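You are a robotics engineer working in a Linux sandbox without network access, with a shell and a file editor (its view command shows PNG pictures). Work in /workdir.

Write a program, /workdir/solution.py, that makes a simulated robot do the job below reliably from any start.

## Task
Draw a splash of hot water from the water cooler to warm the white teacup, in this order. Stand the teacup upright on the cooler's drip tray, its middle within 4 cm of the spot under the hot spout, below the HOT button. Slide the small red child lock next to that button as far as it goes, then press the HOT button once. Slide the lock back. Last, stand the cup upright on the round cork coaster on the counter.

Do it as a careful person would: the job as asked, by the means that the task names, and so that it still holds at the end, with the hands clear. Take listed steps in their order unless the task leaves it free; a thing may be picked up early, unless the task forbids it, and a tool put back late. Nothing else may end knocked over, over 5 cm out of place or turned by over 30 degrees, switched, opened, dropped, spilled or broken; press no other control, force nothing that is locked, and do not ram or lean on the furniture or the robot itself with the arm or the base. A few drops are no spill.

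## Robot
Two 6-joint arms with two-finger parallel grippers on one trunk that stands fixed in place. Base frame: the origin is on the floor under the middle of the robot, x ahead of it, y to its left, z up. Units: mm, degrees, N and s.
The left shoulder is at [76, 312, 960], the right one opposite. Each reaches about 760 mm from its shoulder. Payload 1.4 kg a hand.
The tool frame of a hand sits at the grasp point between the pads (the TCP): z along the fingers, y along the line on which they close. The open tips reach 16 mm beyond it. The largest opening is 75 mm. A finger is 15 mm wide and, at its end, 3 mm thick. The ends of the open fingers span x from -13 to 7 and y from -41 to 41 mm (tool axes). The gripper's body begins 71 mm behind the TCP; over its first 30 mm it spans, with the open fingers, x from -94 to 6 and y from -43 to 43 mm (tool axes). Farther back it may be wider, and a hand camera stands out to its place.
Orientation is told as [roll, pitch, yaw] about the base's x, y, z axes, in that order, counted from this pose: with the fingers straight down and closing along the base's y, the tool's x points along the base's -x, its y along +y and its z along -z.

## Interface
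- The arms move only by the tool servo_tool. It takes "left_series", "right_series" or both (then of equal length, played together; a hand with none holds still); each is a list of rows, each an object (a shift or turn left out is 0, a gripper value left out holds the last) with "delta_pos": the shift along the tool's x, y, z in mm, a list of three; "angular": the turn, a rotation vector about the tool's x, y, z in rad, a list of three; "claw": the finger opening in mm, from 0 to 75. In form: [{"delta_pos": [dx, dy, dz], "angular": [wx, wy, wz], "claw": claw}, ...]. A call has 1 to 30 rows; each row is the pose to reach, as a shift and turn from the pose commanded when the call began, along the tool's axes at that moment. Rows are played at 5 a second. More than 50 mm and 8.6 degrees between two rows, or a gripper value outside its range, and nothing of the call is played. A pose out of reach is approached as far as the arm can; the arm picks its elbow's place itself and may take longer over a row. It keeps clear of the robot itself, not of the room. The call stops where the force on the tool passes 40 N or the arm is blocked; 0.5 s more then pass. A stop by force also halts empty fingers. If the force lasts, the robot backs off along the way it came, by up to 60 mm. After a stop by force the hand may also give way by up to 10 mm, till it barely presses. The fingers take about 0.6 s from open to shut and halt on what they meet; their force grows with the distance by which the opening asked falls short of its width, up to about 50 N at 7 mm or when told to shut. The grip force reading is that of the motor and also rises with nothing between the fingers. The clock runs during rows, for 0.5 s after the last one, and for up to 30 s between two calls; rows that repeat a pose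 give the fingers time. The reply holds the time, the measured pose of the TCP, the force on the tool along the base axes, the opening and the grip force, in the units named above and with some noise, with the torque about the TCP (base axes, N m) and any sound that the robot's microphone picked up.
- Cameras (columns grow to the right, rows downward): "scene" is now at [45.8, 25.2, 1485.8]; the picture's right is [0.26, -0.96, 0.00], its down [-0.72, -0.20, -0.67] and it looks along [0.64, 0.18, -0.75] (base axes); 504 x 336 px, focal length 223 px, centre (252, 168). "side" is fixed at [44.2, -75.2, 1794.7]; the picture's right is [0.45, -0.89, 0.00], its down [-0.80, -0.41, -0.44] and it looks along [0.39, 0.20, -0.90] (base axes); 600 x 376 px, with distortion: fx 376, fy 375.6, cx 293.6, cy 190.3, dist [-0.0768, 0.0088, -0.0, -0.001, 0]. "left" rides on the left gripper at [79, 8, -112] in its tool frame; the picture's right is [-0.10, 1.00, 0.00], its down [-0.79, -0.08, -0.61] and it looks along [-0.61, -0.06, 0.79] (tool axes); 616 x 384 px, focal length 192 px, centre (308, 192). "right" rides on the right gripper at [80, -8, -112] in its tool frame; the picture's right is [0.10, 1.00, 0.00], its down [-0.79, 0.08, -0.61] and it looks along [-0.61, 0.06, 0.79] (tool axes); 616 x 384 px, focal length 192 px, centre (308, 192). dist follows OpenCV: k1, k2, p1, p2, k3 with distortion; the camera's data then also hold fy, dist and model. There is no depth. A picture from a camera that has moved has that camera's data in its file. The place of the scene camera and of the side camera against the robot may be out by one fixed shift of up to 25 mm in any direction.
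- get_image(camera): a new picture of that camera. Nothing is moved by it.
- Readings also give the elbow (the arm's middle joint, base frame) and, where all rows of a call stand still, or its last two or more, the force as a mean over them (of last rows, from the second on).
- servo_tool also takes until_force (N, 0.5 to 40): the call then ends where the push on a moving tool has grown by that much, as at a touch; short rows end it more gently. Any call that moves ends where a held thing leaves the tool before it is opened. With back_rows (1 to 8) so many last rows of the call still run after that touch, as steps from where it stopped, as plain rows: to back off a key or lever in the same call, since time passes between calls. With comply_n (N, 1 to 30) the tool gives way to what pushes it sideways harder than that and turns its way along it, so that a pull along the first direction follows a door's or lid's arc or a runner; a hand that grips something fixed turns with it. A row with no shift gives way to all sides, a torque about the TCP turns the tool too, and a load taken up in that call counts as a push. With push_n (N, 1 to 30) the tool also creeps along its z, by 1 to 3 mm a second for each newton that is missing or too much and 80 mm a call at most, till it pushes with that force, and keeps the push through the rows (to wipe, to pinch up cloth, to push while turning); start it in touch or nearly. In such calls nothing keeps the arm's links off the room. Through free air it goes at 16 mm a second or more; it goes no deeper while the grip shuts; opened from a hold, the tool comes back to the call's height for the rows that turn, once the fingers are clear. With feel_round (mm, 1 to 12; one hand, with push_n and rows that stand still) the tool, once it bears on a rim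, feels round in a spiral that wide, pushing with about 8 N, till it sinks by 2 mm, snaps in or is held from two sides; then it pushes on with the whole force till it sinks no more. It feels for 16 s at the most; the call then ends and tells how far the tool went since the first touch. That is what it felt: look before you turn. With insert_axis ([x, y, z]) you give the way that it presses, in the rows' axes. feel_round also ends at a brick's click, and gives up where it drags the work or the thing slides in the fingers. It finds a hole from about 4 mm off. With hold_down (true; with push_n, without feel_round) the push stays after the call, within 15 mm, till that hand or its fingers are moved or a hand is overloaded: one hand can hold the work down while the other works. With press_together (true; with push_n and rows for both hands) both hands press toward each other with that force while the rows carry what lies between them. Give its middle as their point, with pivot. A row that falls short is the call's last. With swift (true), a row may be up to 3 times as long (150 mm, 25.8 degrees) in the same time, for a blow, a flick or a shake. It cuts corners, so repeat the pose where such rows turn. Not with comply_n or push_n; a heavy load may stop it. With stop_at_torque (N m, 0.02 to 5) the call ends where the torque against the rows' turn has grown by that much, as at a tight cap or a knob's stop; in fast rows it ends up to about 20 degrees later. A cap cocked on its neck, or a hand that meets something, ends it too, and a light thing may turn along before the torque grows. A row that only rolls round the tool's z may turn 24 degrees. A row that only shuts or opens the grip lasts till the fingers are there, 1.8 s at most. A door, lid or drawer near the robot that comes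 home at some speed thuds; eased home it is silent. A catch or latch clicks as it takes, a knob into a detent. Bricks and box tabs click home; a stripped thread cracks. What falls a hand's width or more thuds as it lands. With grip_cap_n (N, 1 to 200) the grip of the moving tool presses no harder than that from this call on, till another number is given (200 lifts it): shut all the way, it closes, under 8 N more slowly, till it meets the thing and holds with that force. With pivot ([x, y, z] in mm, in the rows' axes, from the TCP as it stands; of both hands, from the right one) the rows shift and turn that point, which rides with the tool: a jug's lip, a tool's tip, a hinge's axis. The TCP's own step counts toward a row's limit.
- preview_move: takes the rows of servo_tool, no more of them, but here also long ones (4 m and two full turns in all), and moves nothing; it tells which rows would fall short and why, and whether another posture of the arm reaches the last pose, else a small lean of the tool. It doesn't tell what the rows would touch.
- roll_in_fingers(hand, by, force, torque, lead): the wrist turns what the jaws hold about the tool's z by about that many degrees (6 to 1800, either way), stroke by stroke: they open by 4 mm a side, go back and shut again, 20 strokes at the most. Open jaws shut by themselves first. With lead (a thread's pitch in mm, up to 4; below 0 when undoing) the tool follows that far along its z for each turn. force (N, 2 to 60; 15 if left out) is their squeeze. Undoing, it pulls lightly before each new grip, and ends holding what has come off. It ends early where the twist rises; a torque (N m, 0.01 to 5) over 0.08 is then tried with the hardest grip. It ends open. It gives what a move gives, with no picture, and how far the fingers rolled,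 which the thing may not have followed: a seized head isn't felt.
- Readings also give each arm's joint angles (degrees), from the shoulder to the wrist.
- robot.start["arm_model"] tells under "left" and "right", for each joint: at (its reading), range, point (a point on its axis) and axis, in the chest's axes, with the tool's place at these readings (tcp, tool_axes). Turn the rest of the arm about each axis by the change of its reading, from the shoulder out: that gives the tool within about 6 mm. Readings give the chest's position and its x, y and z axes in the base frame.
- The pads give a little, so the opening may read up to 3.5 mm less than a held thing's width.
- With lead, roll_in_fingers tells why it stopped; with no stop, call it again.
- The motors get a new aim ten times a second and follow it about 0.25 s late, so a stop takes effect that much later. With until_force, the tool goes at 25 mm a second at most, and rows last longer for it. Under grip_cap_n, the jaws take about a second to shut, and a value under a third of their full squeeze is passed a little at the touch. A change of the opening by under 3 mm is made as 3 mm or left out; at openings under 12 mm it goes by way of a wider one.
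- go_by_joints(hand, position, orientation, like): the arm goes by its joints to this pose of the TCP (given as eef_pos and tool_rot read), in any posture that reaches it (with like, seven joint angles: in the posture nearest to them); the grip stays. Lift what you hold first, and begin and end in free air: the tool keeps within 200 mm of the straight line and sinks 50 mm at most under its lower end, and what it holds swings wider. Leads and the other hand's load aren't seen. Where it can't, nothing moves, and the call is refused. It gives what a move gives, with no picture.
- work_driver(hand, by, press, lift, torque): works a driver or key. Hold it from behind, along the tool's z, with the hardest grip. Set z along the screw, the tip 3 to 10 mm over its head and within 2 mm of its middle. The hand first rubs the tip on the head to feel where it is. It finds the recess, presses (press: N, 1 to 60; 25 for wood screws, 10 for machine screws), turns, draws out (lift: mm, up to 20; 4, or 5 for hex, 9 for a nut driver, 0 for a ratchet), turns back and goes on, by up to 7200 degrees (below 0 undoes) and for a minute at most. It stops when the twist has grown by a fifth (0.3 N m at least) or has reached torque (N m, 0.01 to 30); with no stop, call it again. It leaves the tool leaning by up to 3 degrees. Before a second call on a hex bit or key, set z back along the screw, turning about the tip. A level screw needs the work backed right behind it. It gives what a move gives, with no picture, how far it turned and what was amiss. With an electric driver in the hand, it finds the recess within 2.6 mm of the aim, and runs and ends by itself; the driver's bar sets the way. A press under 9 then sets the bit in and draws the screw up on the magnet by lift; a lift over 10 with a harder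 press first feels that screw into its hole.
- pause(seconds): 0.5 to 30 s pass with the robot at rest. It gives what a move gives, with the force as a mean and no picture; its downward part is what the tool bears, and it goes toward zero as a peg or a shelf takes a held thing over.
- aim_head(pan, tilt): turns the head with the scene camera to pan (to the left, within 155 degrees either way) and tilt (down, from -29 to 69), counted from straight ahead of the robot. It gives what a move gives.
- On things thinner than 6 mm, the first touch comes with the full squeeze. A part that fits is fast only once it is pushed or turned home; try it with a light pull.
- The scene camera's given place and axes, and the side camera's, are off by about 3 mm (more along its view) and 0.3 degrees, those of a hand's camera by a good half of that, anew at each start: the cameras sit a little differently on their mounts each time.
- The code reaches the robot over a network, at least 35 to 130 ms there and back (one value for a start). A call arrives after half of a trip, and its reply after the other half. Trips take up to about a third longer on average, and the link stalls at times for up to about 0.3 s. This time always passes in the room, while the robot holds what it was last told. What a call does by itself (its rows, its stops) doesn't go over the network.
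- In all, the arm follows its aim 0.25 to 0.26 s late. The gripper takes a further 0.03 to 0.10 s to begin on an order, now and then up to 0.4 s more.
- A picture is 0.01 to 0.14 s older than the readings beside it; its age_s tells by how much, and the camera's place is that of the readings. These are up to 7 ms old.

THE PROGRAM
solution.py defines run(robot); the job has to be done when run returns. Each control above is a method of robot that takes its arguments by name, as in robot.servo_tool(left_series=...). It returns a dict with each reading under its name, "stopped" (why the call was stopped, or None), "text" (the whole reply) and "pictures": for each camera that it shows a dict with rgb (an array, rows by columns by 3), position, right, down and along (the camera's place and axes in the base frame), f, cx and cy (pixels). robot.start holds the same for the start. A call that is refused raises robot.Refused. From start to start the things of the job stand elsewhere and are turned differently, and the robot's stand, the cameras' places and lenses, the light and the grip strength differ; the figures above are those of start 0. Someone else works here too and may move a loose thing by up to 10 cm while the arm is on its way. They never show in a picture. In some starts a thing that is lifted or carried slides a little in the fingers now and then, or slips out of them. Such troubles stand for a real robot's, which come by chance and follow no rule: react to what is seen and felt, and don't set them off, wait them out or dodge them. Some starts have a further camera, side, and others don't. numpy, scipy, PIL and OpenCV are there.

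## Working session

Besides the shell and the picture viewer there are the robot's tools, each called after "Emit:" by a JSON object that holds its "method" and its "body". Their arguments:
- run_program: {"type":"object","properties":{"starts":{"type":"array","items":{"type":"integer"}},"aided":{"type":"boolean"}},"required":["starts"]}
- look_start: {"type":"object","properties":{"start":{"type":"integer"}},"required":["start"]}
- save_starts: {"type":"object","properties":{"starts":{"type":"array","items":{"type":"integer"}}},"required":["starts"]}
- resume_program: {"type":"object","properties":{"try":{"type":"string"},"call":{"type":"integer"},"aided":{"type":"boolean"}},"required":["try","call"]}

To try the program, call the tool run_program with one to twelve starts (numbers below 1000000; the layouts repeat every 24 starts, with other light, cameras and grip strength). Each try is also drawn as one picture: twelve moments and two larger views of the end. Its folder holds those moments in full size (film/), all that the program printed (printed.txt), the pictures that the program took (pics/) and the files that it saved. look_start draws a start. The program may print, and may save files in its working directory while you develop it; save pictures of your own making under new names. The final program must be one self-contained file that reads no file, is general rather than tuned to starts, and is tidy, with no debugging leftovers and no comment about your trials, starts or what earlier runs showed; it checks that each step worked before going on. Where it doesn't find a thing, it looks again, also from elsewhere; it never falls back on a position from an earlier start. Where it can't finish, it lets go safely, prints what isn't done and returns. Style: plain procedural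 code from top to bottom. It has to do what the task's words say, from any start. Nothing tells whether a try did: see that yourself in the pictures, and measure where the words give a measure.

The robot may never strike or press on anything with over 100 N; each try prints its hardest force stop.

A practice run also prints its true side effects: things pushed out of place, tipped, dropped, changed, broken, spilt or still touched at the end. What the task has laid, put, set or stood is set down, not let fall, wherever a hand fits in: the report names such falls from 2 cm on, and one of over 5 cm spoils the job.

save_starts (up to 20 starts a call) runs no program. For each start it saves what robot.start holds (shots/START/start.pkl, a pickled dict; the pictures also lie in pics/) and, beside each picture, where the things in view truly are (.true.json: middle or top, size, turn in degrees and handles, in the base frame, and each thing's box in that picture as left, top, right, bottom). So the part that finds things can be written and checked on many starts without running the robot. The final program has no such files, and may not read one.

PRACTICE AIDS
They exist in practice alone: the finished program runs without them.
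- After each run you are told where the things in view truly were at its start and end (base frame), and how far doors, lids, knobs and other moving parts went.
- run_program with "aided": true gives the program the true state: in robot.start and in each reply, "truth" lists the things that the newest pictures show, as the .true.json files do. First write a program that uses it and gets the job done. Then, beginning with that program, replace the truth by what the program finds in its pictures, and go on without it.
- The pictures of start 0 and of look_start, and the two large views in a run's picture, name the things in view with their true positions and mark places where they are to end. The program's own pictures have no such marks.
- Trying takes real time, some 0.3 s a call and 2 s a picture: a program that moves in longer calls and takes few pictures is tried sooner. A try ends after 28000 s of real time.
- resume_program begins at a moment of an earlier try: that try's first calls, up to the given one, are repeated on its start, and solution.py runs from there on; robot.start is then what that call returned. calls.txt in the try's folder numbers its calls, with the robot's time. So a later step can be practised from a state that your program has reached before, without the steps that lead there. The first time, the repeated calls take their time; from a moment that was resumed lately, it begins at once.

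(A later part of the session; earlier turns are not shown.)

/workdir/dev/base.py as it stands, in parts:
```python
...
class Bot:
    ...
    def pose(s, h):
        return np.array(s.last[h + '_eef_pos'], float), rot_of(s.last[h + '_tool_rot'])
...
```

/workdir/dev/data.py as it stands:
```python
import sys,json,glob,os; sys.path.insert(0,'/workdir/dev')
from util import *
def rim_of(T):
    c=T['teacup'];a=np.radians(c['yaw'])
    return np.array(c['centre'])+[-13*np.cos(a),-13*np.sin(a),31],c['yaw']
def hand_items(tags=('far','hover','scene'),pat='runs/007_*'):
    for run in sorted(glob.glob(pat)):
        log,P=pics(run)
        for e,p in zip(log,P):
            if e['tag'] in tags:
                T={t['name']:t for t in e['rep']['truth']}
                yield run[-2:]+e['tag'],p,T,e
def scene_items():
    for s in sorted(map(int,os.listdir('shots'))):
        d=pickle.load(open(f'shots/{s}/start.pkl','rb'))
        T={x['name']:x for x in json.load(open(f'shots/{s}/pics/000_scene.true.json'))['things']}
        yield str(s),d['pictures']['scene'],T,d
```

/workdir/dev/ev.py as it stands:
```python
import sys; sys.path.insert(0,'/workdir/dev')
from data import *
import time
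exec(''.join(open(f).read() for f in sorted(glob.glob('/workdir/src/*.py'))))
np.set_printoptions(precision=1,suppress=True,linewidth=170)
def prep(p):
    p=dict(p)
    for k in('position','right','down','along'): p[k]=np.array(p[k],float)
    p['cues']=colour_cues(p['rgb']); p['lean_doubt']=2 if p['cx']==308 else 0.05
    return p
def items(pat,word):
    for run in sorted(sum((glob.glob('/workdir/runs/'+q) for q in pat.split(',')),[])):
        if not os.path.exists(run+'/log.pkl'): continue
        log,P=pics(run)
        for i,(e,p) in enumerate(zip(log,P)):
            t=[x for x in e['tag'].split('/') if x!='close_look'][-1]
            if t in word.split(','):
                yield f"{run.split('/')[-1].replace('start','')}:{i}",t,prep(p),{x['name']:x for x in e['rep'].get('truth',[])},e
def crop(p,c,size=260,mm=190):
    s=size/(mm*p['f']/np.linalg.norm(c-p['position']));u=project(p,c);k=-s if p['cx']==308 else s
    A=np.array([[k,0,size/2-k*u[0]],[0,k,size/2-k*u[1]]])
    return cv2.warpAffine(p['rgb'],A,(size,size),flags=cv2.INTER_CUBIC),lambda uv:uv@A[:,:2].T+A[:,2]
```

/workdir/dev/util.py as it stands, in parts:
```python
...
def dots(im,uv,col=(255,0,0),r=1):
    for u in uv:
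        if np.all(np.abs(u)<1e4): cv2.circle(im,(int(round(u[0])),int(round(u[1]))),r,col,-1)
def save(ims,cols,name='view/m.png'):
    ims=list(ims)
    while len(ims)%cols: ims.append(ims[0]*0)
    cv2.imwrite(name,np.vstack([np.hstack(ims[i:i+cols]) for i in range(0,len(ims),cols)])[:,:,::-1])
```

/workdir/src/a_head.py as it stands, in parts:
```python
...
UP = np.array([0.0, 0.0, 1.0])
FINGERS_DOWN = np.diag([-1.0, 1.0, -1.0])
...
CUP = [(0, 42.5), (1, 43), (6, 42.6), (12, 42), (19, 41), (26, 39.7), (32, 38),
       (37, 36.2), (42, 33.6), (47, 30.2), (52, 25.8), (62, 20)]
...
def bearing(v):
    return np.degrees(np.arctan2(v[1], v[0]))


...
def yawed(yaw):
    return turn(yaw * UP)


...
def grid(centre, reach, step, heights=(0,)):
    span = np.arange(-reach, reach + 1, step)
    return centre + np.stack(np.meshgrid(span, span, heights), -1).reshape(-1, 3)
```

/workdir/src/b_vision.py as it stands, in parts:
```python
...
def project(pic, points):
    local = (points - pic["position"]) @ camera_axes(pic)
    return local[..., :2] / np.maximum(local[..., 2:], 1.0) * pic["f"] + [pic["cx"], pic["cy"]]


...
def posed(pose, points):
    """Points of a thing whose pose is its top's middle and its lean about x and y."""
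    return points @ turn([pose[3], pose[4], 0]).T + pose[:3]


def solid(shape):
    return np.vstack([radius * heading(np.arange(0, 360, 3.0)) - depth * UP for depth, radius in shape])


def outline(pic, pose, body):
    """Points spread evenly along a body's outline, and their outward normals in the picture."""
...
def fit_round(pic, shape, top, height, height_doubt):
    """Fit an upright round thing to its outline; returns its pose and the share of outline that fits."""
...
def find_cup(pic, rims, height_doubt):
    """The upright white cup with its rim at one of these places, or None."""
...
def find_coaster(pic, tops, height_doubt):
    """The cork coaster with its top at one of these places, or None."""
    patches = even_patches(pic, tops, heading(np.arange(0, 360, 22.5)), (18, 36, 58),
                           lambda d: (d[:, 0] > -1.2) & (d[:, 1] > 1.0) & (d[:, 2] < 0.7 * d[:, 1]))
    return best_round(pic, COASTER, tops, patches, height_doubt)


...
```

```bash
cd /workdir; python - <<'E'
import sys; sys.path.insert(0,'/workdir/dev')
from ev import *
ims=[]
for n,t,p,T,e in items('014*48,014*49,014*51,014*54','take_handle,close_and_show,cup_to_coaster'):
    if 'teacup' not in T or 'turn_cup' in e['tag']: continue
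    h=e['cam'];L=e['last'];tcp=np.array(L[h+'_eef_pos']);R=Rotation.from_euler('xyz',L[h+'_tool_rot'],degrees=True).as_matrix()@FINGERS_DOWN
    rim,yaw=rim_of(T);H=yawed(bearing(R[:,2]))
    s=f"{n} {h[0]} {t[:9]} true-tcp {H.T@(rim-tcp)} tilt {T['teacup']['tilt']} o {L[h+'_opening']}"
    if t=='take_handle':
        c=find_cup(p,grid(rim,14,7,(-10,0,10)),25)
        if c: s+=f' err {H.T@(c.top-rim)} {c.pose[3:]} {c.share:.2f}'
    if t=='cup_to_coaster':
        co=np.array(T['cork coaster']['centre'])+[0,0,3];c=find_coaster(p,grid(co,40,7,(-15,0,15)),35)
        s+=f' cup-co {H.T@(rim-co)}'
        if c: s+=f' coerr {H.T@(c.top-co)} {c.pose[3:]}'
    print(s)
    if t=='close_and_show': ims.append(crop(p,tcp+H@[56,0,0],300,150)[0])
save(ims,6)
E
```

```text
014_48:7 r take_hand true-tcp [ 82.3  -1.6 -59.6] tilt 0 o 74.6
014_48:8 r close_and true-tcp [57.9 -0.4 15.9] tilt 1 o 13.9
014_48:16 r take_hand true-tcp [112.9   4.2 -22.9] tilt 0 o 74.9 err [-10.3  -4.    3.6] [ 3.2 -1.6] 0.89
014_48:17 r close_and true-tcp [69.3  1.3 25.3] tilt 2 o 11.0
014_48:20 l take_hand true-tcp [ 81.   -2.1 -55.3] tilt 0 o 74.4 err [-3.1  2.2 -4.5] [0.5 1.1] 0.73
014_48:21 l close_and true-tcp [57.8 -2.4 26.4] tilt 1 o 11.0
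014_48:22 l cup_to_co true-tcp [58.1  1.8 25.9] tilt 1 o 11.0 cup-co [-12.9   2.7 118. ] coerr [ 7.6 -2.4 -7. ] [-0.1  4.7]
014_48:23 l cup_to_co true-tcp [57.8  2.9 26. ] tilt 1 o 11.0 cup-co [ 17.   -0.4 121. ] coerr [ 6.5 -3.5 -5.8] [-0.3  4.7]
014_48:24 l cup_to_co true-tcp [ 91.2   1.7 -49.8] tilt 0 o 74.9 cup-co [24.7 -2.4 62. ] coerr [ 9.  -1.4 -9.8] [-0.4  4.6]
014_49:7 r take_hand true-tcp [ 83.4  -2.5 -67.4] tilt 0 o 74.9 err [-2.3  9.6 13.4] [3.4 1.6] 0.52
014_49:8 r close_and true-tcp [61.2 -3.9 13.8] tilt 3 o 11.5
014_49:16 r take_hand true-tcp [115.3   1.7 -24.2] tilt 0 o 75.0 err [-14.5   1.1   9.5] [3.2 2.8] 0.79
014_49:17 r close_and true-tcp [68.3 -0.1 21.2] tilt 4 o 11.0
014_49:20 l take_hand true-tcp [ 82.5   2.1 -65.3] tilt 0 o 74.7 err [-13.6 -10.3   5.4] [-7.8 -5.3] 0.77
014_49:21 l close_and true-tcp [69.4  1.4 24.5] tilt 9 o 10.9
014_49:22 l cup_to_co true-tcp [62.3 -5.8 14.3] tilt 5 o 10.9 cup-co [-14.9  -4.4 106. ] coerr [15.5 -1.  14.4] [-4.1 -1.5]
014_49:23 l cup_to_co true-tcp [62.4 -7.6 14.8] tilt 5 o 10.9 cup-co [ 17.1  -1.3 123. ] coerr [13.1 -2.4 13.7] [-4.4 -1.6]
014_49:24 l cup_to_co true-tcp [ 96.1  -3.  -69.6] tilt 0 o 75.0 cup-co [28.9  2.2 62. ] coerr [15.2 -3.5 12.7] [-4.4 -0.4]
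014_51:7 r take_hand true-tcp [ 77.5  -3.9 -59.9] tilt 0 o 75.0
014_51:8 r take_hand true-tcp [ 87.9  22.9 -44. ] tilt 0 o 75.0
014_51:9 r close_and true-tcp [62.1 14.9 32.4] tilt 1 o 11.1
014_51:17 r take_hand true-tcp [109.2   7.2 -13. ] tilt 0 o 75.0 err [ -8.4  -5.8 -18.6] [-0.2  2.2] 0.84
014_51:18 r close_and true-tcp [63.2  4.6 27.6] tilt 0 o 11.0
014_51:21 l take_hand true-tcp [ 79.6   1.4 -60.7] tilt 0 o 74.6 err [-3.9  0.5  1.2] [-1.4 -1.4] 0.66
014_51:22 l close_and true-tcp [60.4 -0.9 23.2] tilt 1 o 11.0
014_51:23 l cup_to_co true-tcp [59.8 -1.5 23.6] tilt 1 o 11.0 cup-co [  5.2  16.2 116. ] coerr [13.7 -2.3 -5.6] [-1.4  2.5]
014_51:24 l cup_to_co true-tcp [59.4 -0.9 24. ] tilt 1 o 11.0 cup-co [ 22.5  -0.6 115. ] coerr [ 9.1 -2.2 -3.8] [-1.8  2.9]
014_51:25 l cup_to_co true-tcp [ 94.1  -0.2 -56.4] tilt 0 o 74.8 cup-co [30.3 -2.4 62. ] coerr [ 3.5  0.  -4.6] [-1.5  1.3]
014_54:7 r take_hand true-tcp [ 74.6  -1.9 -56.4] tilt 0 o 74.9
014_54:8 r close_and true-tcp [56.8 -7.2 13.2] tilt 2 o 10.8
014_54:16 r take_hand true-tcp [120.    2.4 -29.6] tilt 0 o 75.0 err [-13.8   0.7  17.2] [-0.3  0. ] 0.86
014_54:17 r close_and true-tcp [69.4 -1.2 11.8] tilt 0 o 11.0
014_54:20 l take_hand true-tcp [ 67.7  -0.8 -54.4] tilt 0 o 75.0 err [11.2 14.  -5.3] [3.9 1.5] 0.68
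014_54:21 l close_and true-tcp [46.6 -7.5 30.6] tilt 4 o 11.8
014_54:22 l cup_to_co true-tcp [53.7  4.6 43.2] tilt 4 o 11.8 cup-co [-13.3  -5.1 134. ] coerr [  8.   -2.8 -31. ] [1.3 6.2]
014_54:23 l cup_to_co true-tcp [53.9  6.  43.8] tilt 4 o 11.8 cup-co [ 15.3  -2.7 125. ] coerr [  4.6  -3.7 -23.2] [-1.1  9.2]
014_54:24 l cup_to_co true-tcp [ 96.4  10.1 -40.1] tilt 0 o 74.5 cup-co [39.1  3.9 62. ] coerr [  2.4  -1.4 -27.6] [-2.9 10. ]
014_54:25 l cup_to_co true-tcp [ 64.6   1.5 -57.6] tilt 0 o 74.5 cup-co [39.1  3.9 62. ]
```

View /workdir/view/m.png

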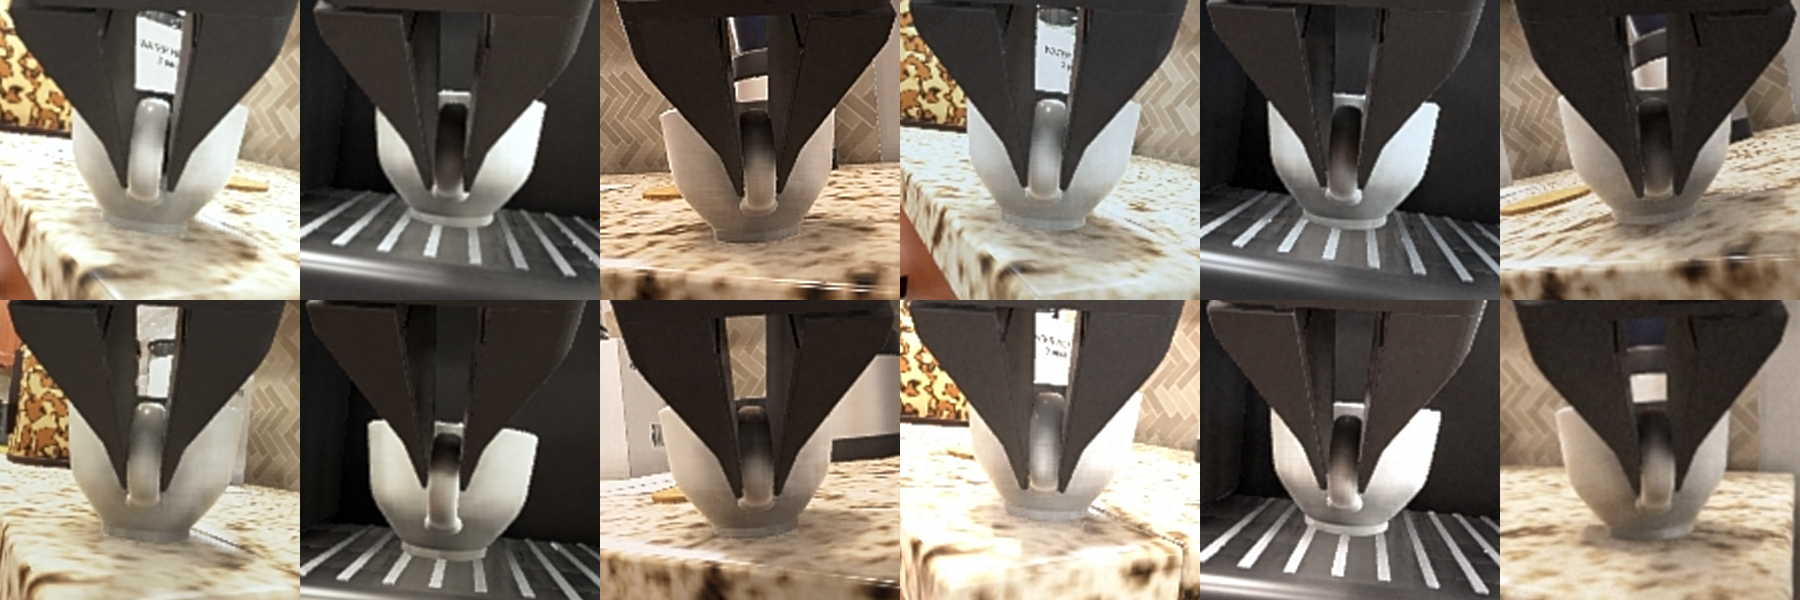

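```bash
cd /workdir; python - <<'E'
import sys; sys.path.insert(0,'/workdir/dev')
from ev import *
ims=[]
for n,t,p,T,e in items('014*','take_handle'):
    rim,yaw=rim_of(T)
    if rim[2]<900: continue
    im,f=crop(p,rim-25*UP,280,170)
    pose,share=max((fit_round(p,CUP,rim+d,rim[2],22) for d in grid(np.zeros(3),7,14,(-7,7))),key=lambda f:f[1])
    dots(im,f(project(p,posed(pose,outline(p,pose,solid(CUP))[0])))[::2],(255,0,0),1)
    cv2.putText(im,f'{n[4:]} {share:.2f}',(5,20),0,0.6,(0,255,0),2);ims.append(im)
save(ims[:18],6)
E
```

```text
(no output)
```

View /workdir/view/m.png

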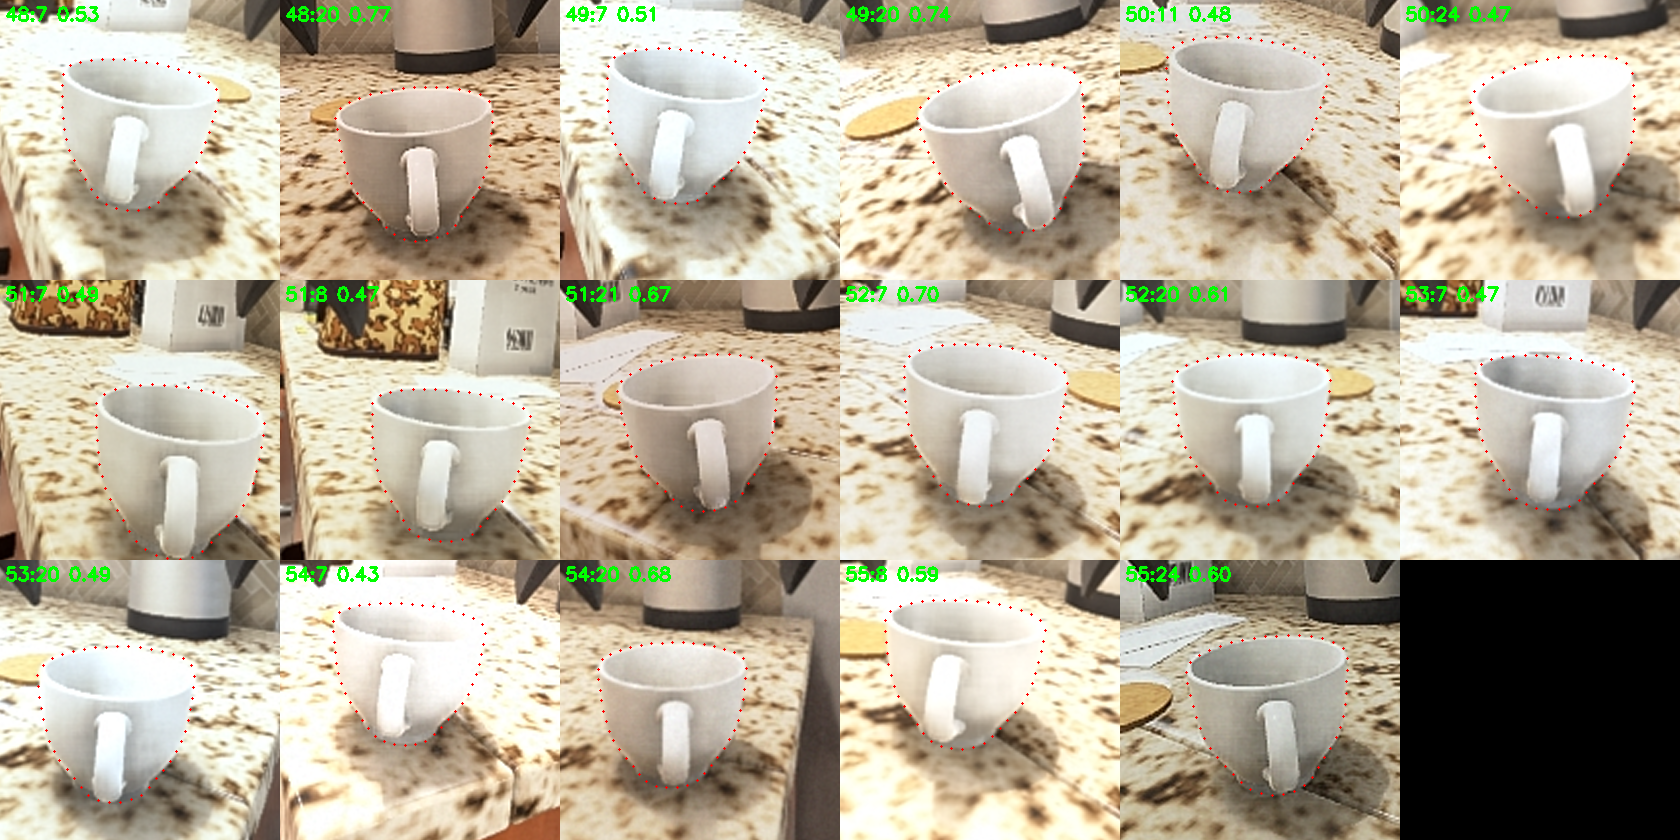

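```bash
cd /workdir && wc -l src/*.py dev/*.py && cat src/a_head.py src/b_vision.py
```

```text
   96 src/a_head.py
  187 src/b_vision.py
   88 src/c_vision2.py
  128 src/d_motion.py
  390 src/e_task.py
   40 dev/ba.py
   38 dev/ba2.py
   57 dev/base.py
    9 dev/calls.py
  135 dev/cupfit.py
   17 dev/data.py
   16 dev/e1.py
   16 dev/e2.py
   24 dev/e3.py
   13 dev/e4.py
   55 dev/e5.py
   31 dev/e6.py
   22 dev/ev.py
   40 dev/grille.py
   16 dev/mont.py
   21 dev/sc_err.py
   18 dev/side.py
   27 dev/tv.py
   22 dev/tv2.py
   31 dev/util.py
   43 dev/wrap.py
 1580 total
"""Warm the white teacup with a splash of hot water from the water cooler.

Lengths are in mm, angles in degrees, places in the robot's base frame. A hand
truly lies a little off its readings, so each hand measures what it is about to
touch with its own camera, and contact is felt by the hand ceasing to follow.
"""
from itertools import product
from types import SimpleNamespace

import cv2
import numpy as np
from scipy.ndimage import distance_transform_edt, map_coordinates
from scipy.optimize import least_squares
from scipy.spatial.transform import Rotation

UP = np.array([0.0, 0.0, 1.0])
FINGERS_DOWN = np.diag([-1.0, 1.0, -1.0])
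WORKTOP_HEIGHT = 910.0

# Round things are outlines of (depth below the top, radius).
CUP = [(0, 42.5), (1, 43), (6, 42.6), (12, 42), (19, 41), (26, 39.7), (32, 38),
       (37, 36.2), (42, 33.6), (47, 30.2), (52, 25.8), (62, 20)]
CUP_HANDLE = [(10, 46), (8, 52), (9, 58), (14, 63), (21, 65), (30, 63), (38, 57), (43, 50), (46, 42)]
COASTER = [(0, 46), (6, 46)]
CUP_HEIGHT = 62.0

# The cooler's parts, from the middle of the HOT button's face: x inward, y left, z up.
HOT = np.array([3.0, 0, 0])
COLD = np.array([3.0, -120, 0])
LOCK = np.array([0.5, 65, 0])
LOCK_TRAVEL = 22.0
UNDER_SPOUT = np.array([72.0, 0, -300])
GRILLE = np.array([[17.0, 53, -300], [132, 53, -300], [132, -173, -300], [17, -173, -300]])

# The arms: ranges of the six working joints, and how the fingers take things.
JOINT_RANGES = np.array([[-148, 173], [-88, 118], [25, 175], [-88, 88], [2, 178], [-118, 118]])
FINGERTIP = 16.0
HANDLE_TILT = 52.0
PANEL_TILT = 72.0
HANDLE_GRASP = (-56, 0, -24)
LOOK_ON_COUNTER = (-78, 0, 55)
LOOK_ON_TRAY = (-100, 0, 25)
MOST_FORCE = 33.0
TRIES = 4


class Mishap(Exception):
    """A step did not work, but may on another try."""


class Unfinished(Exception):
    """A step did not work and cannot be put right."""


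# ---------------------------------------------------------------- geometry

def unit(v):
    return v / np.linalg.norm(v, axis=-1, keepdims=True)


def wrap(degrees):
    return (degrees + 180) % 360 - 180


def heading(degrees):
    angle = np.radians(degrees)
    return np.stack([np.cos(angle), np.sin(angle), 0 * angle], -1)


def bearing(v):
    return np.degrees(np.arctan2(v[1], v[0]))


def gap(a, b):
    """Distance between two places as seen from above."""
    return np.linalg.norm((a - b)[..., :2], axis=-1)


def turn(rotation_vector):
    return Rotation.from_rotvec(rotation_vector, degrees=True).as_matrix()


def yawed(yaw):
    return turn(yaw * UP)


def aim(yaw, tilt, roll=0.0):
    """Tool axes with the fingers tilted from straight down toward a heading."""
    return Rotation.from_euler("ZXY", [yaw, roll, -tilt], degrees=True).as_matrix() @ FINGERS_DOWN


def grid(centre, reach, step, heights=(0,)):
    span = np.arange(-reach, reach + 1, step)
    return centre + np.stack(np.meshgrid(span, span, heights), -1).reshape(-1, 3)


# ---------------------------------------------------------------- pictures

def camera_axes(pic):
    return np.column_stack([pic["right"], pic["down"], pic["along"]])


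def project(pic, points):
    local = (points - pic["position"]) @ camera_axes(pic)
    return local[..., :2] / np.maximum(local[..., 2:], 1.0) * pic["f"] + [pic["cx"], pic["cy"]]


def sight_line(pic, pixel):
    return unit(camera_axes(pic) @ np.r_[(pixel - [pic["cx"], pic["cy"]]) / pic["f"], 1.0])


def sample(image, pixels):
    """The image's channels at these pixels, NaN outside it."""
    at = [pixels[..., 1], pixels[..., 0]]
    return np.stack([map_coordinates(image[..., k], at, order=1, cval=np.nan)
                     for k in range(image.shape[2])], -1)


def colour_cues(rgb):
    """Brightness, yellowness and redness, scaled so that 1 is a clear difference."""
    r, g, b = cv2.split(cv2.GaussianBlur(rgb.astype(np.float32), (0, 0), 0.7))
    total = r + g + b + 30
    return np.dstack([np.log(total) / 0.35, (r + g - 2 * b) / total / 0.05, (r - g) / total / 0.04])


def even_patches(pic, middles, spokes, radii, colour_fits):
    """Indices of the middles where an evenly coloured round patch stands out, best first."""
    def ring(radius):
        return sample(pic["cues"], project(pic, middles[:, None] + radius * spokes))

    def unlikeness(colours, unseen):
        return np.nan_to_num(np.minimum(np.linalg.norm(colours - own[:, None], axis=2), 2.0), nan=unseen).mean(1)

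    inner = np.concatenate([ring(radii[0])[:, ::2], ring(radii[1])], 1)
    outer = ring(radii[2])
    own = np.median(inner, axis=1)
    around = np.median(np.where(np.isnan(outer), own[:, None], outer), axis=1)
    score = np.where(colour_fits(own - around), unlikeness(outer, 1.0) - unlikeness(inner, 2.0), 0)
    sights = unit(middles - pic["position"])
    found = []
    while len(found) < 4 and score.max() > 0.7:
        best = score.argmax()
        found.append((best, score[best]))
        score[sights @ sights[best] > np.cos(40 / np.linalg.norm(middles[best] - pic["position"]))] = 0
    return found


def posed(pose, points):
    """Points of a thing whose pose is its top's middle and its lean about x and y."""
    return points @ turn([pose[3], pose[4], 0]).T + pose[:3]


def solid(shape):
    return np.vstack([radius * heading(np.arange(0, 360, 3.0)) - depth * UP for depth, radius in shape])


def outline(pic, pose, body):
    """Points spread evenly along a body's outline, and their outward normals in the picture."""
    pixels = project(pic, posed(pose, body))
    corners = cv2.convexHull(pixels.astype(np.float32), returnPoints=False)[:, 0]
    corners = np.r_[corners, corners[0]]
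    run = np.r_[0, np.cumsum(np.linalg.norm(np.diff(pixels[corners], axis=0), axis=1))]
    stops = np.linspace(0, run[-1], 90, endpoint=False)
    points = np.column_stack([np.interp(stops, run, body[corners, k]) for k in range(3)])
    edge = project(pic, posed(pose, points))
    normals = unit(np.roll(edge, -1, 0) - np.roll(edge, 1, 0))[:, ::-1] * [1, -1]
    return points, normals * np.sign(np.sum(normals * (edge - edge.mean(0))))


def colour_edges(pic, pixels, normals, reach):
    """Where the colour steps along each normal, and how clearly (0 to 1)."""
    offsets = np.linspace(-2 * reach, 2 * reach, 49)
    strips = sample(pic["cues"], pixels[:, None] + offsets[:, None] * normals[:, None])
    unlike = np.linalg.norm(strips - strips[:, 2:12].mean(1, keepdims=True), axis=2)
    level = np.clip(np.median(unlike[:, 34:], axis=1, keepdims=True), 0.8, 6)
    total = np.cumsum(np.minimum(unlike / level, 1), axis=1)
    rise = np.nan_to_num(total[:, 16:] - 2 * total[:, 8:-8] + total[:, :-16]) / 8
    shift = offsets[8:-8][rise.argmax(1)] + reach / 24
    return pixels + normals * shift[:, None], np.clip((rise.max(1) - 0.25) / 0.4, 0, 1)


def near_lip(pic, pose, reach, width):
    """The bright line of the cup's near rim: model points, normals, pixels and clearness."""
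    points = 41.5 * heading(bearing(pic["position"] - pose[:3]) + np.linspace(-50, 50, 25))
    pixels = project(pic, posed(pose, points))
    normals = unit(np.gradient(pixels, axis=0))[:, ::-1] * [1, -1]
    offsets = np.linspace(-reach, reach, 25)
    below, on, above = (sample(pic["cues"], pixels[:, None] + (offsets + side)[:, None] * normals[:, None])[..., 0]
                        for side in (-width, 0, width))
    ridge = np.nan_to_num(on - np.maximum(below, above))
    return points, normals, pixels + normals * offsets[ridge.argmax(1)][:, None], np.clip(ridge.max(1) / 0.15, 0, 1)


def fit_round(pic, shape, top, height, height_doubt):
    """Fit an upright round thing to its outline; returns its pose and the share of outline that fits."""
    body = solid(shape)
    middle = np.r_[top[:2], height, 0, 0]
    slack = np.r_[200, 200, height_doubt, [8 * pic["lean_doubt"]] * 2]
    pose = np.clip(np.r_[top, 0, 0], middle - 0.9 * slack, middle + 0.9 * slack)
    scale = pic["f"] / np.linalg.norm(top - pic["position"])
    for search in (12, 8, 5, 3, 3):
        reach = max(search * scale, 2.5)
        points, normals = outline(pic, pose, body)
        seen, weight = colour_edges(pic, project(pic, posed(pose, points)), normals, reach)
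        parts = [(points, normals, seen, weight * np.where(points[:, 2] < -45, 0.5, 1))]
        if shape is CUP:
            parts.append(near_lip(pic, pose, reach, max(2.5 * scale, 1.5)))
        points, normals, seen, weight = map(np.concatenate, zip(*parts))

        def misses(pose):
            return np.sum((project(pic, posed(pose, points)) - seen) * normals, axis=1)

        pose = least_squares(lambda p: np.r_[weight * misses(p) / max(reach / 5, 0.6), p[3:] / pic["lean_doubt"]],
                             pose, loss="cauchy", bounds=(middle - slack, middle + slack)).x
    fits = (np.abs(misses(pose)) < max(1.5 * scale, 1.0)) & (weight > 0.3)
    return pose, fits[:90].mean()


def best_round(pic, shape, tops, patches, height_doubt):
    """The best outline fit among the patches, or None."""
    height = np.median(tops[:, 2])
    fits = []
    for index, score in patches:
        for farther in (1.0, 0.92, 1.08) if height_doubt > 1 else (1.0,):
            top = pic["position"] + (tops[index] - pic["position"]) * farther
            pose, share = fit_round(pic, shape, top, height, height_doubt)
            if np.linalg.norm(pose[3:]) < 14:
                fits.append(SimpleNamespace(top=pose[:3], pose=pose, share=share, score=score))
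    best = max(fits, key=lambda fit: fit.share + fit.score / 2, default=None)
    return best if best and best.share > 0.3 and best.share + best.score / 2 > 1.0 else None


def find_cup(pic, rims, height_doubt):
    """The upright white cup with its rim at one of these places, or None."""
    middles = rims - 22 * UP
    sights = unit(middles - pic["position"])
    across = unit(np.cross(sights, UP))
    spokes = heading(np.arange(0, 360, 22.5)) @ np.stack([across, np.cross(sights, across), sights], 1)
    patches = even_patches(pic, middles, spokes, (15, 33, 54), lambda d: (d[:, 0] > -1.4) & (d[:, 1] < 0.5))
    return best_round(pic, CUP, rims, patches, height_doubt)


def find_coaster(pic, tops, height_doubt):
    """The cork coaster with its top at one of these places, or None."""
    patches = even_patches(pic, tops, heading(np.arange(0, 360, 22.5)), (18, 36, 58),
                           lambda d: (d[:, 0] > -1.2) & (d[:, 1] > 1.0) & (d[:, 2] < 0.7 * d[:, 1]))
    return best_round(pic, COASTER, tops, patches, height_doubt)


def handle_heading(pic, cup):
    """The way the handle points: where a loop of the cup's colour stands out from its body."""
    body = cv2.convexHull(project(pic, posed(cup.pose, solid(CUP) * [1.05, 1.05, 1])).astype(np.float32))
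    own = np.nanmedian(sample(pic["cues"], project(pic, posed(cup.pose, solid(CUP[2:8]) * 0.8))), axis=0)

    def whiteness(points):
        pixels = project(pic, posed(cup.pose, points))
        off = (sample(pic["cues"], pixels) - own) * [0.5, 1, 0.5]
        clear = np.array([cv2.pointPolygonTest(body, tuple(p), False) < 0 for p in pixels.tolist()])
        return np.exp(-np.sum(off ** 2, axis=1)), clear & ~np.isnan(off[:, 0])

    steps = np.linspace(0, len(CUP_HANDLE) - 1, 30)
    depth, radius = (np.interp(steps, range(len(CUP_HANDLE)), values) for values in zip(*CUP_HANDLE))
    headings = np.arange(0, 360, 3.0)
    scores = []
    for angle in headings:
        line = radius[:, None] * heading(angle) - depth[:, None] * UP
        side = unit(np.cross(np.gradient(line, axis=0), line + cup.top - pic["position"]))
        (left, clear_left), (on, clear), (right, clear_right) = (whiteness(line + k * side) for k in (-9, 0, 9))
        beside = np.nan_to_num(left) * clear_left + np.nan_to_num(right) * clear_right
        beside /= np.maximum(clear_left.astype(int) + clear_right, 1)
        scores.append(np.sum((on - beside - 0.1)[clear]) / np.sqrt(clear.sum() + 4))
    scores = np.convolve(np.tile(scores, 3), [0.25, 0.5, 0.25], "same")[len(headings):-len(headings)]
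    return wrap(headings[scores.argmax()]), scores


def blobs(mask, least):
    """Middle and area of each patch in a mask, lettering filled in."""
    contours = cv2.findContours(mask.astype(np.uint8), cv2.RETR_EXTERNAL, cv2.CHAIN_APPROX_SIMPLE)[0]
    moments = [cv2.moments(cv2.convexHull(contour)) for contour in contours]
    found = [(np.array([m["m10"], m["m01"]]) / m["m00"], m["m00"]) for m in moments if m["m00"] >= least]
    return sorted(found, key=lambda blob: -blob[1])[:40]
```

```bash
cd /workdir && cat src/c_vision2.py src/d_motion.py
```

```text
def cooler_points(pose, points):
    """Points of the cooler, whose pose is its place, its lean about x and y and its heading."""
    return posed(pose, points @ yawed(pose[5]).T)


def fit_cooler(pic, pixels, start, corners=None):
    """Fit the cooler's pose and the lock's slide to the lock, HOT, COLD and, if given, the grille's corners."""
    def misses(x):
        parts = np.array([LOCK + x[6] * UP, HOT, COLD])
        off = (project(pic, cooler_points(x, parts)) - pixels).ravel()
        if corners is not None:
            off = np.r_[off, 0.6 * (project(pic, cooler_points(x, GRILLE)) - corners).ravel()]
        return off

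    def doubts(x):
        return np.r_[x[3:5] / pic["lean_doubt"] / 4, (x[5] - start[5]) / 30, (x[6] - np.clip(x[6], -1, LOCK_TRAVEL + 1))]

    x = least_squares(lambda x: np.r_[misses(x), doubts(x)], start).x
    return SimpleNamespace(pose=x, pixels=pixels, slide=x[6], miss=np.abs(np.r_[misses(x), doubts(x)]).max())


def find_buttons(pic):
    """The cooler by its small red lock, red HOT and blue COLD button in a row, or None."""
    r, g, b = cv2.split(pic["rgb"].astype(np.float32))
    reds = blobs((r > 1.8 * g) & (r > 1.6 * b) & (r > 70) & (b > 0.7 * g), 8)
    blues = blobs((b > 1.7 * r) & (b > 1.2 * g) & (b > 90), 15)
    fits = []
    for lock, hot, cold in product(reds, reds, blues):
        span = cold[0] - hot[0]
        along, aside = np.array([span, span[::-1] * [1, -1]]) @ (lock[0] - hot[0]) / (span @ span + 1)
        if not (-0.9 < along < -0.25 and abs(aside) < 0.3 and 0.02 < hot[1] / (span @ span) < 0.25
                and 0.15 < lock[1] / hot[1] < 1.0 and 0.35 < cold[1] / hot[1] < 2.8):
            continue
        sight = sight_line(pic, hot[0])
        distance = 120 / np.linalg.norm(sight - sight_line(pic, cold[0]))
        fit = fit_cooler(pic, np.array([lock[0], hot[0], cold[0]]),
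                         np.r_[pic["position"] + distance * sight, 0, 0, bearing(sight), 0])
        if fit.miss < 2.5 and abs(fit.pose[2] - WORKTOP_HEIGHT) < 150:
            fits.append(fit)
    return min(fits, key=lambda fit: fit.miss, default=None)


def find_grille(pic, buttons):
    """The cooler fitted to its buttons and to the bright bars of its drip tray, or None."""
    expected = project(pic, cooler_points(buttons.pose, GRILLE))
    pitch = int(np.linalg.norm(expected[0] - expected[3]) / 13) | 1
    grey = cv2.GaussianBlur(pic["rgb"].min(2), (0, 0), 0.6)
    bars = cv2.morphologyEx(grey, cv2.MORPH_TOPHAT, np.ones((1, pitch), np.uint8))
    region = cv2.fillConvexPoly(np.zeros_like(grey), expected.astype(np.int32), 1)
    region = cv2.dilate(region, np.ones((51, 51), np.uint8)) > 0
    if not region.any():
        return None
    mask = ((bars > 0.35 * np.percentile(bars[region], 97)) & region).astype(np.uint8)
    mask = cv2.morphologyEx(mask, cv2.MORPH_CLOSE, np.ones((1, pitch + 2), np.uint8))
    mask = cv2.morphologyEx(mask, cv2.MORPH_OPEN, np.ones((5, 5), np.uint8))
    contours = cv2.findContours(mask, cv2.RETR_EXTERNAL, cv2.CHAIN_APPROX_NONE)[0]
    if not contours:
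        return None
    hull = cv2.convexHull(max(contours, key=cv2.contourArea)).astype(np.float32)
    if len(hull) < 4:
        return None
    corners = cv2.approxPolyN(hull, 4).reshape(4, 2)
    apart = np.linalg.norm((expected - expected.mean(0))[:, None] - (corners - corners.mean(0)), axis=2)
    fit = fit_cooler(pic, buttons.pixels, buttons.pose, corners[apart.argmin(1)])
    return fit if fit.miss < 3.0 else None


def find_counter(pic):
    """The coaster and the places of the worktop round it, each with its distance from an edge, or None."""
    step = 8
    places = grid(np.array([400.0, 0, WORKTOP_HEIGHT]), 800, step)
    coaster = find_coaster(pic, places[places[:, 0] > 100] + 6 * UP, 0.1)
    if coaster is None:
        return None
    cues = sample(pic["cues"], project(pic, places))
    near = gap(places, coaster.top)
    off = cues - np.nanmedian(cues[(near > 55) & (near < 100)], axis=0)
    alike = (off[:, 0] > -1.3) & (np.abs(off[:, 2]) < 1.5) | (near < 50)
    size = round(len(places) ** 0.5)
    mask = cv2.medianBlur(alike.reshape(size, size).astype(np.uint8), 5)
    mask = cv2.morphologyEx(mask, cv2.MORPH_OPEN, cv2.getStructuringElement(cv2.MORPH_ELLIPSE, (7, 7)))
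    labels = cv2.connectedComponents(mask)[1]
    top = labels == labels.flat[near.argmin()]
    top = distance_transform_edt(distance_transform_edt(~top) * step <= 120) * step > 120
    room = distance_transform_edt(top) * step
    return SimpleNamespace(coaster=coaster.top, places=places[top.ravel()], room=room[top])


# ---------------------------------------------------------------- arms

def shoulder(bot, hand):
    return np.array(bot.now["chest position"]) + [60, 300 if hand == "left" else -300, 0]


def nearer_hand(bot, place):
    return min(("left", "right"), key=lambda hand: gap(shoulder(bot, hand), place))


def outward(bot, hand, place):
    return bearing(place - shoulder(bot, hand))


def leeway(bot, hand, place, axes):
    """Degrees that the tightest joint has left with the tool in this pose; below 0 it is out of reach."""
    wrist = place + axes @ [-43.6, 0, -166.5] - shoulder(bot, hand)
    ahead = heading(bearing(wrist))
    aside = np.cross(UP, ahead)
    x, _, z = axes.T
    pitch = np.arctan2(z @ ahead, z[2]) % (2 * np.pi)
    link = np.sin(pitch) * ahead + np.cos(pitch) * UP
    forearm_end = wrist - 74 * link
    out, up = forearm_end @ ahead - 20, forearm_end[2]
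    bend = np.arccos(np.clip((out ** 2 + up ** 2 - 264 ** 2 - 252.3 ** 2) / (2 * 264 * 252.3), -1, 1))
    lift = np.arctan2(out, up) - np.arctan2(252.3 * np.sin(bend), 264 + 252.3 * np.cos(bend))
    elbow = bend + np.radians(13.76)
    swivel = np.cross(aside, link)
    mirror = 1 if hand == "right" else -1
    joints = np.degrees([mirror * np.arctan2(ahead[1], ahead[0]), lift, elbow, pitch - lift - elbow,
                         np.pi / 2 - mirror * np.arcsin(z @ aside), np.arctan2(x @ np.cross(z, swivel), x @ swivel)])
    return min((joints - JOINT_RANGES[:, 0]).min(), (JOINT_RANGES[:, 1] - joints).min())


def tool(bot, hand):
    """The measured place and axes of a hand."""
    axes = Rotation.from_euler("xyz", bot.now[hand + "_tool_rot"], degrees=True).as_matrix() @ FINGERS_DOWN
    return np.array(bot.now[hand + "_eef_pos"], float), axes


def play(bot, hand, rows, **options):
    """Play rows, and complain if they are stopped or the cup leaves the fingers."""
    reply = bot.robot.servo_tool(**{hand + "_series": rows}, **options)
    bot.now.update(reply)
    bot.clicked |= "click" in str(reply.get("heard"))
    if bot.held and bot.held.hand == hand and reply[hand + "_opening"] < bot.held.least_opening:
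        bot.held = None
        raise Mishap("the cup slipped out of the fingers")
    if reply["stopped"]:
        raise Mishap(f"the {hand} arm was stopped ({reply['stopped']})")


def nudge(bot, hand, shift):
    """Shift the command without turning the tool."""
    local = tool(bot, hand)[1].T @ shift
    count = int(np.linalg.norm(local) // 15) + 1
    play(bot, hand, [{"delta_pos": (local * k / count).tolist()} for k in range(1, count + 1)])


def move(bot, hand, place, axes, step=30.0, within=None):
    """Go straight to a pose, turning about the cup if one is held; if asked, correct until within so many mm."""
    pivot = bot.held.offset if bot.held and bot.held.hand == hand else np.zeros(3)
    for correction in range(5 if within else 1):
        here, facing = tool(bot, hand)
        spin = Rotation.from_matrix(facing.T @ axes).as_rotvec(degrees=True)
        if correction and np.linalg.norm(place - here) < within and np.linalg.norm(spin) < 2:
            break
        shift = facing.T @ (place + axes @ pivot - here) - pivot
        count = int(min(30, 1 + max(np.linalg.norm(shift) / step, np.linalg.norm(spin) / 6)))
        shares = np.arange(1, count + 1) / count * (0.8 if correction else 1)
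        play(bot, hand, [{"delta_pos": (pivot + share * shift - turn(share * spin) @ pivot).tolist(),
                          "angular": np.radians(share * spin).tolist()} for share in shares])
    if np.linalg.norm(tool(bot, hand)[0] - place) > (12 if within else 45):
        raise Mishap(f"the {hand} hand did not get to where it was sent")


def grip(bot, hand, opening):
    """Set the fingers and return the opening that they come to."""
    play(bot, hand, [{"claw": opening}] * 4)
    return bot.now[hand + "_opening"]


def force(bot, hand):
    return np.array(bot.now[hand + "_contact_force"], float)


def feel(bot, hand, way, limit, lag_at_touch=8.0, least=0.0, give=0.0):
    """Creep along a way until the hand stops following, then ease off; returns how far it went.

    With give (mm per N) the hand yields to what pushes it sideways.
    """
    start = tool(bot, hand)[0]
    went = [0.0]
    while went[-1] < limit:
        sideways = force(bot, hand) - (force(bot, hand) @ way) * way
        nudge(bot, hand, 3 * way + np.clip(give * sideways, -3, 3))
        went.append((tool(bot, hand)[0] - start) @ way)
        lag = 3 * (len(went) - 1) - went[-1]
        stalled = len(went) > 3 and went[-1] - went[-3] < 2.2 and lag > lag_at_touch and went[-1] >= least
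        if stalled or np.linalg.norm(force(bot, hand)) > MOST_FORCE or lag > 90:
            nudge(bot, hand, -max(lag - lag_at_touch / 2, 0) * way)
            break
    return went[-1]


def park(bot, hand, swing=55):
    """Draw a hand up and back to its own side, out of the head's view."""
    here, axes = tool(bot, hand)
    base = shoulder(bot, hand)
    yaw = swing if hand == "left" else -swing
    goal = base + 270 * heading(yaw) + 90 * UP
    if gap(here, goal) > 60:
        now = outward(bot, hand, here)
        move(bot, hand, base + np.clip(gap(here, base), 270, 330) * heading(now) + 90 * UP, aim(now, 35))
        if abs(now - yaw) > 60:
            move(bot, hand, base + 290 * heading((now + yaw) / 2) + 90 * UP, aim((now + yaw) / 2, 35))
    move(bot, hand, goal, aim(yaw, 35), within=10)


def swing_toward(bot, hand, place):
    """Swing a raised hand round its shoulder until it faces a place."""
    base = shoulder(bot, hand)
    now, yaw = outward(bot, hand, tool(bot, hand)[0]), outward(bot, hand, place)
    if abs(yaw - now) > 40:
        for between in np.linspace(now, yaw, int(abs(yaw - now) // 60) + 2)[1:]:
            move(bot, hand, base + 290 * heading(between) + 100 * UP, aim(between, 35))
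```

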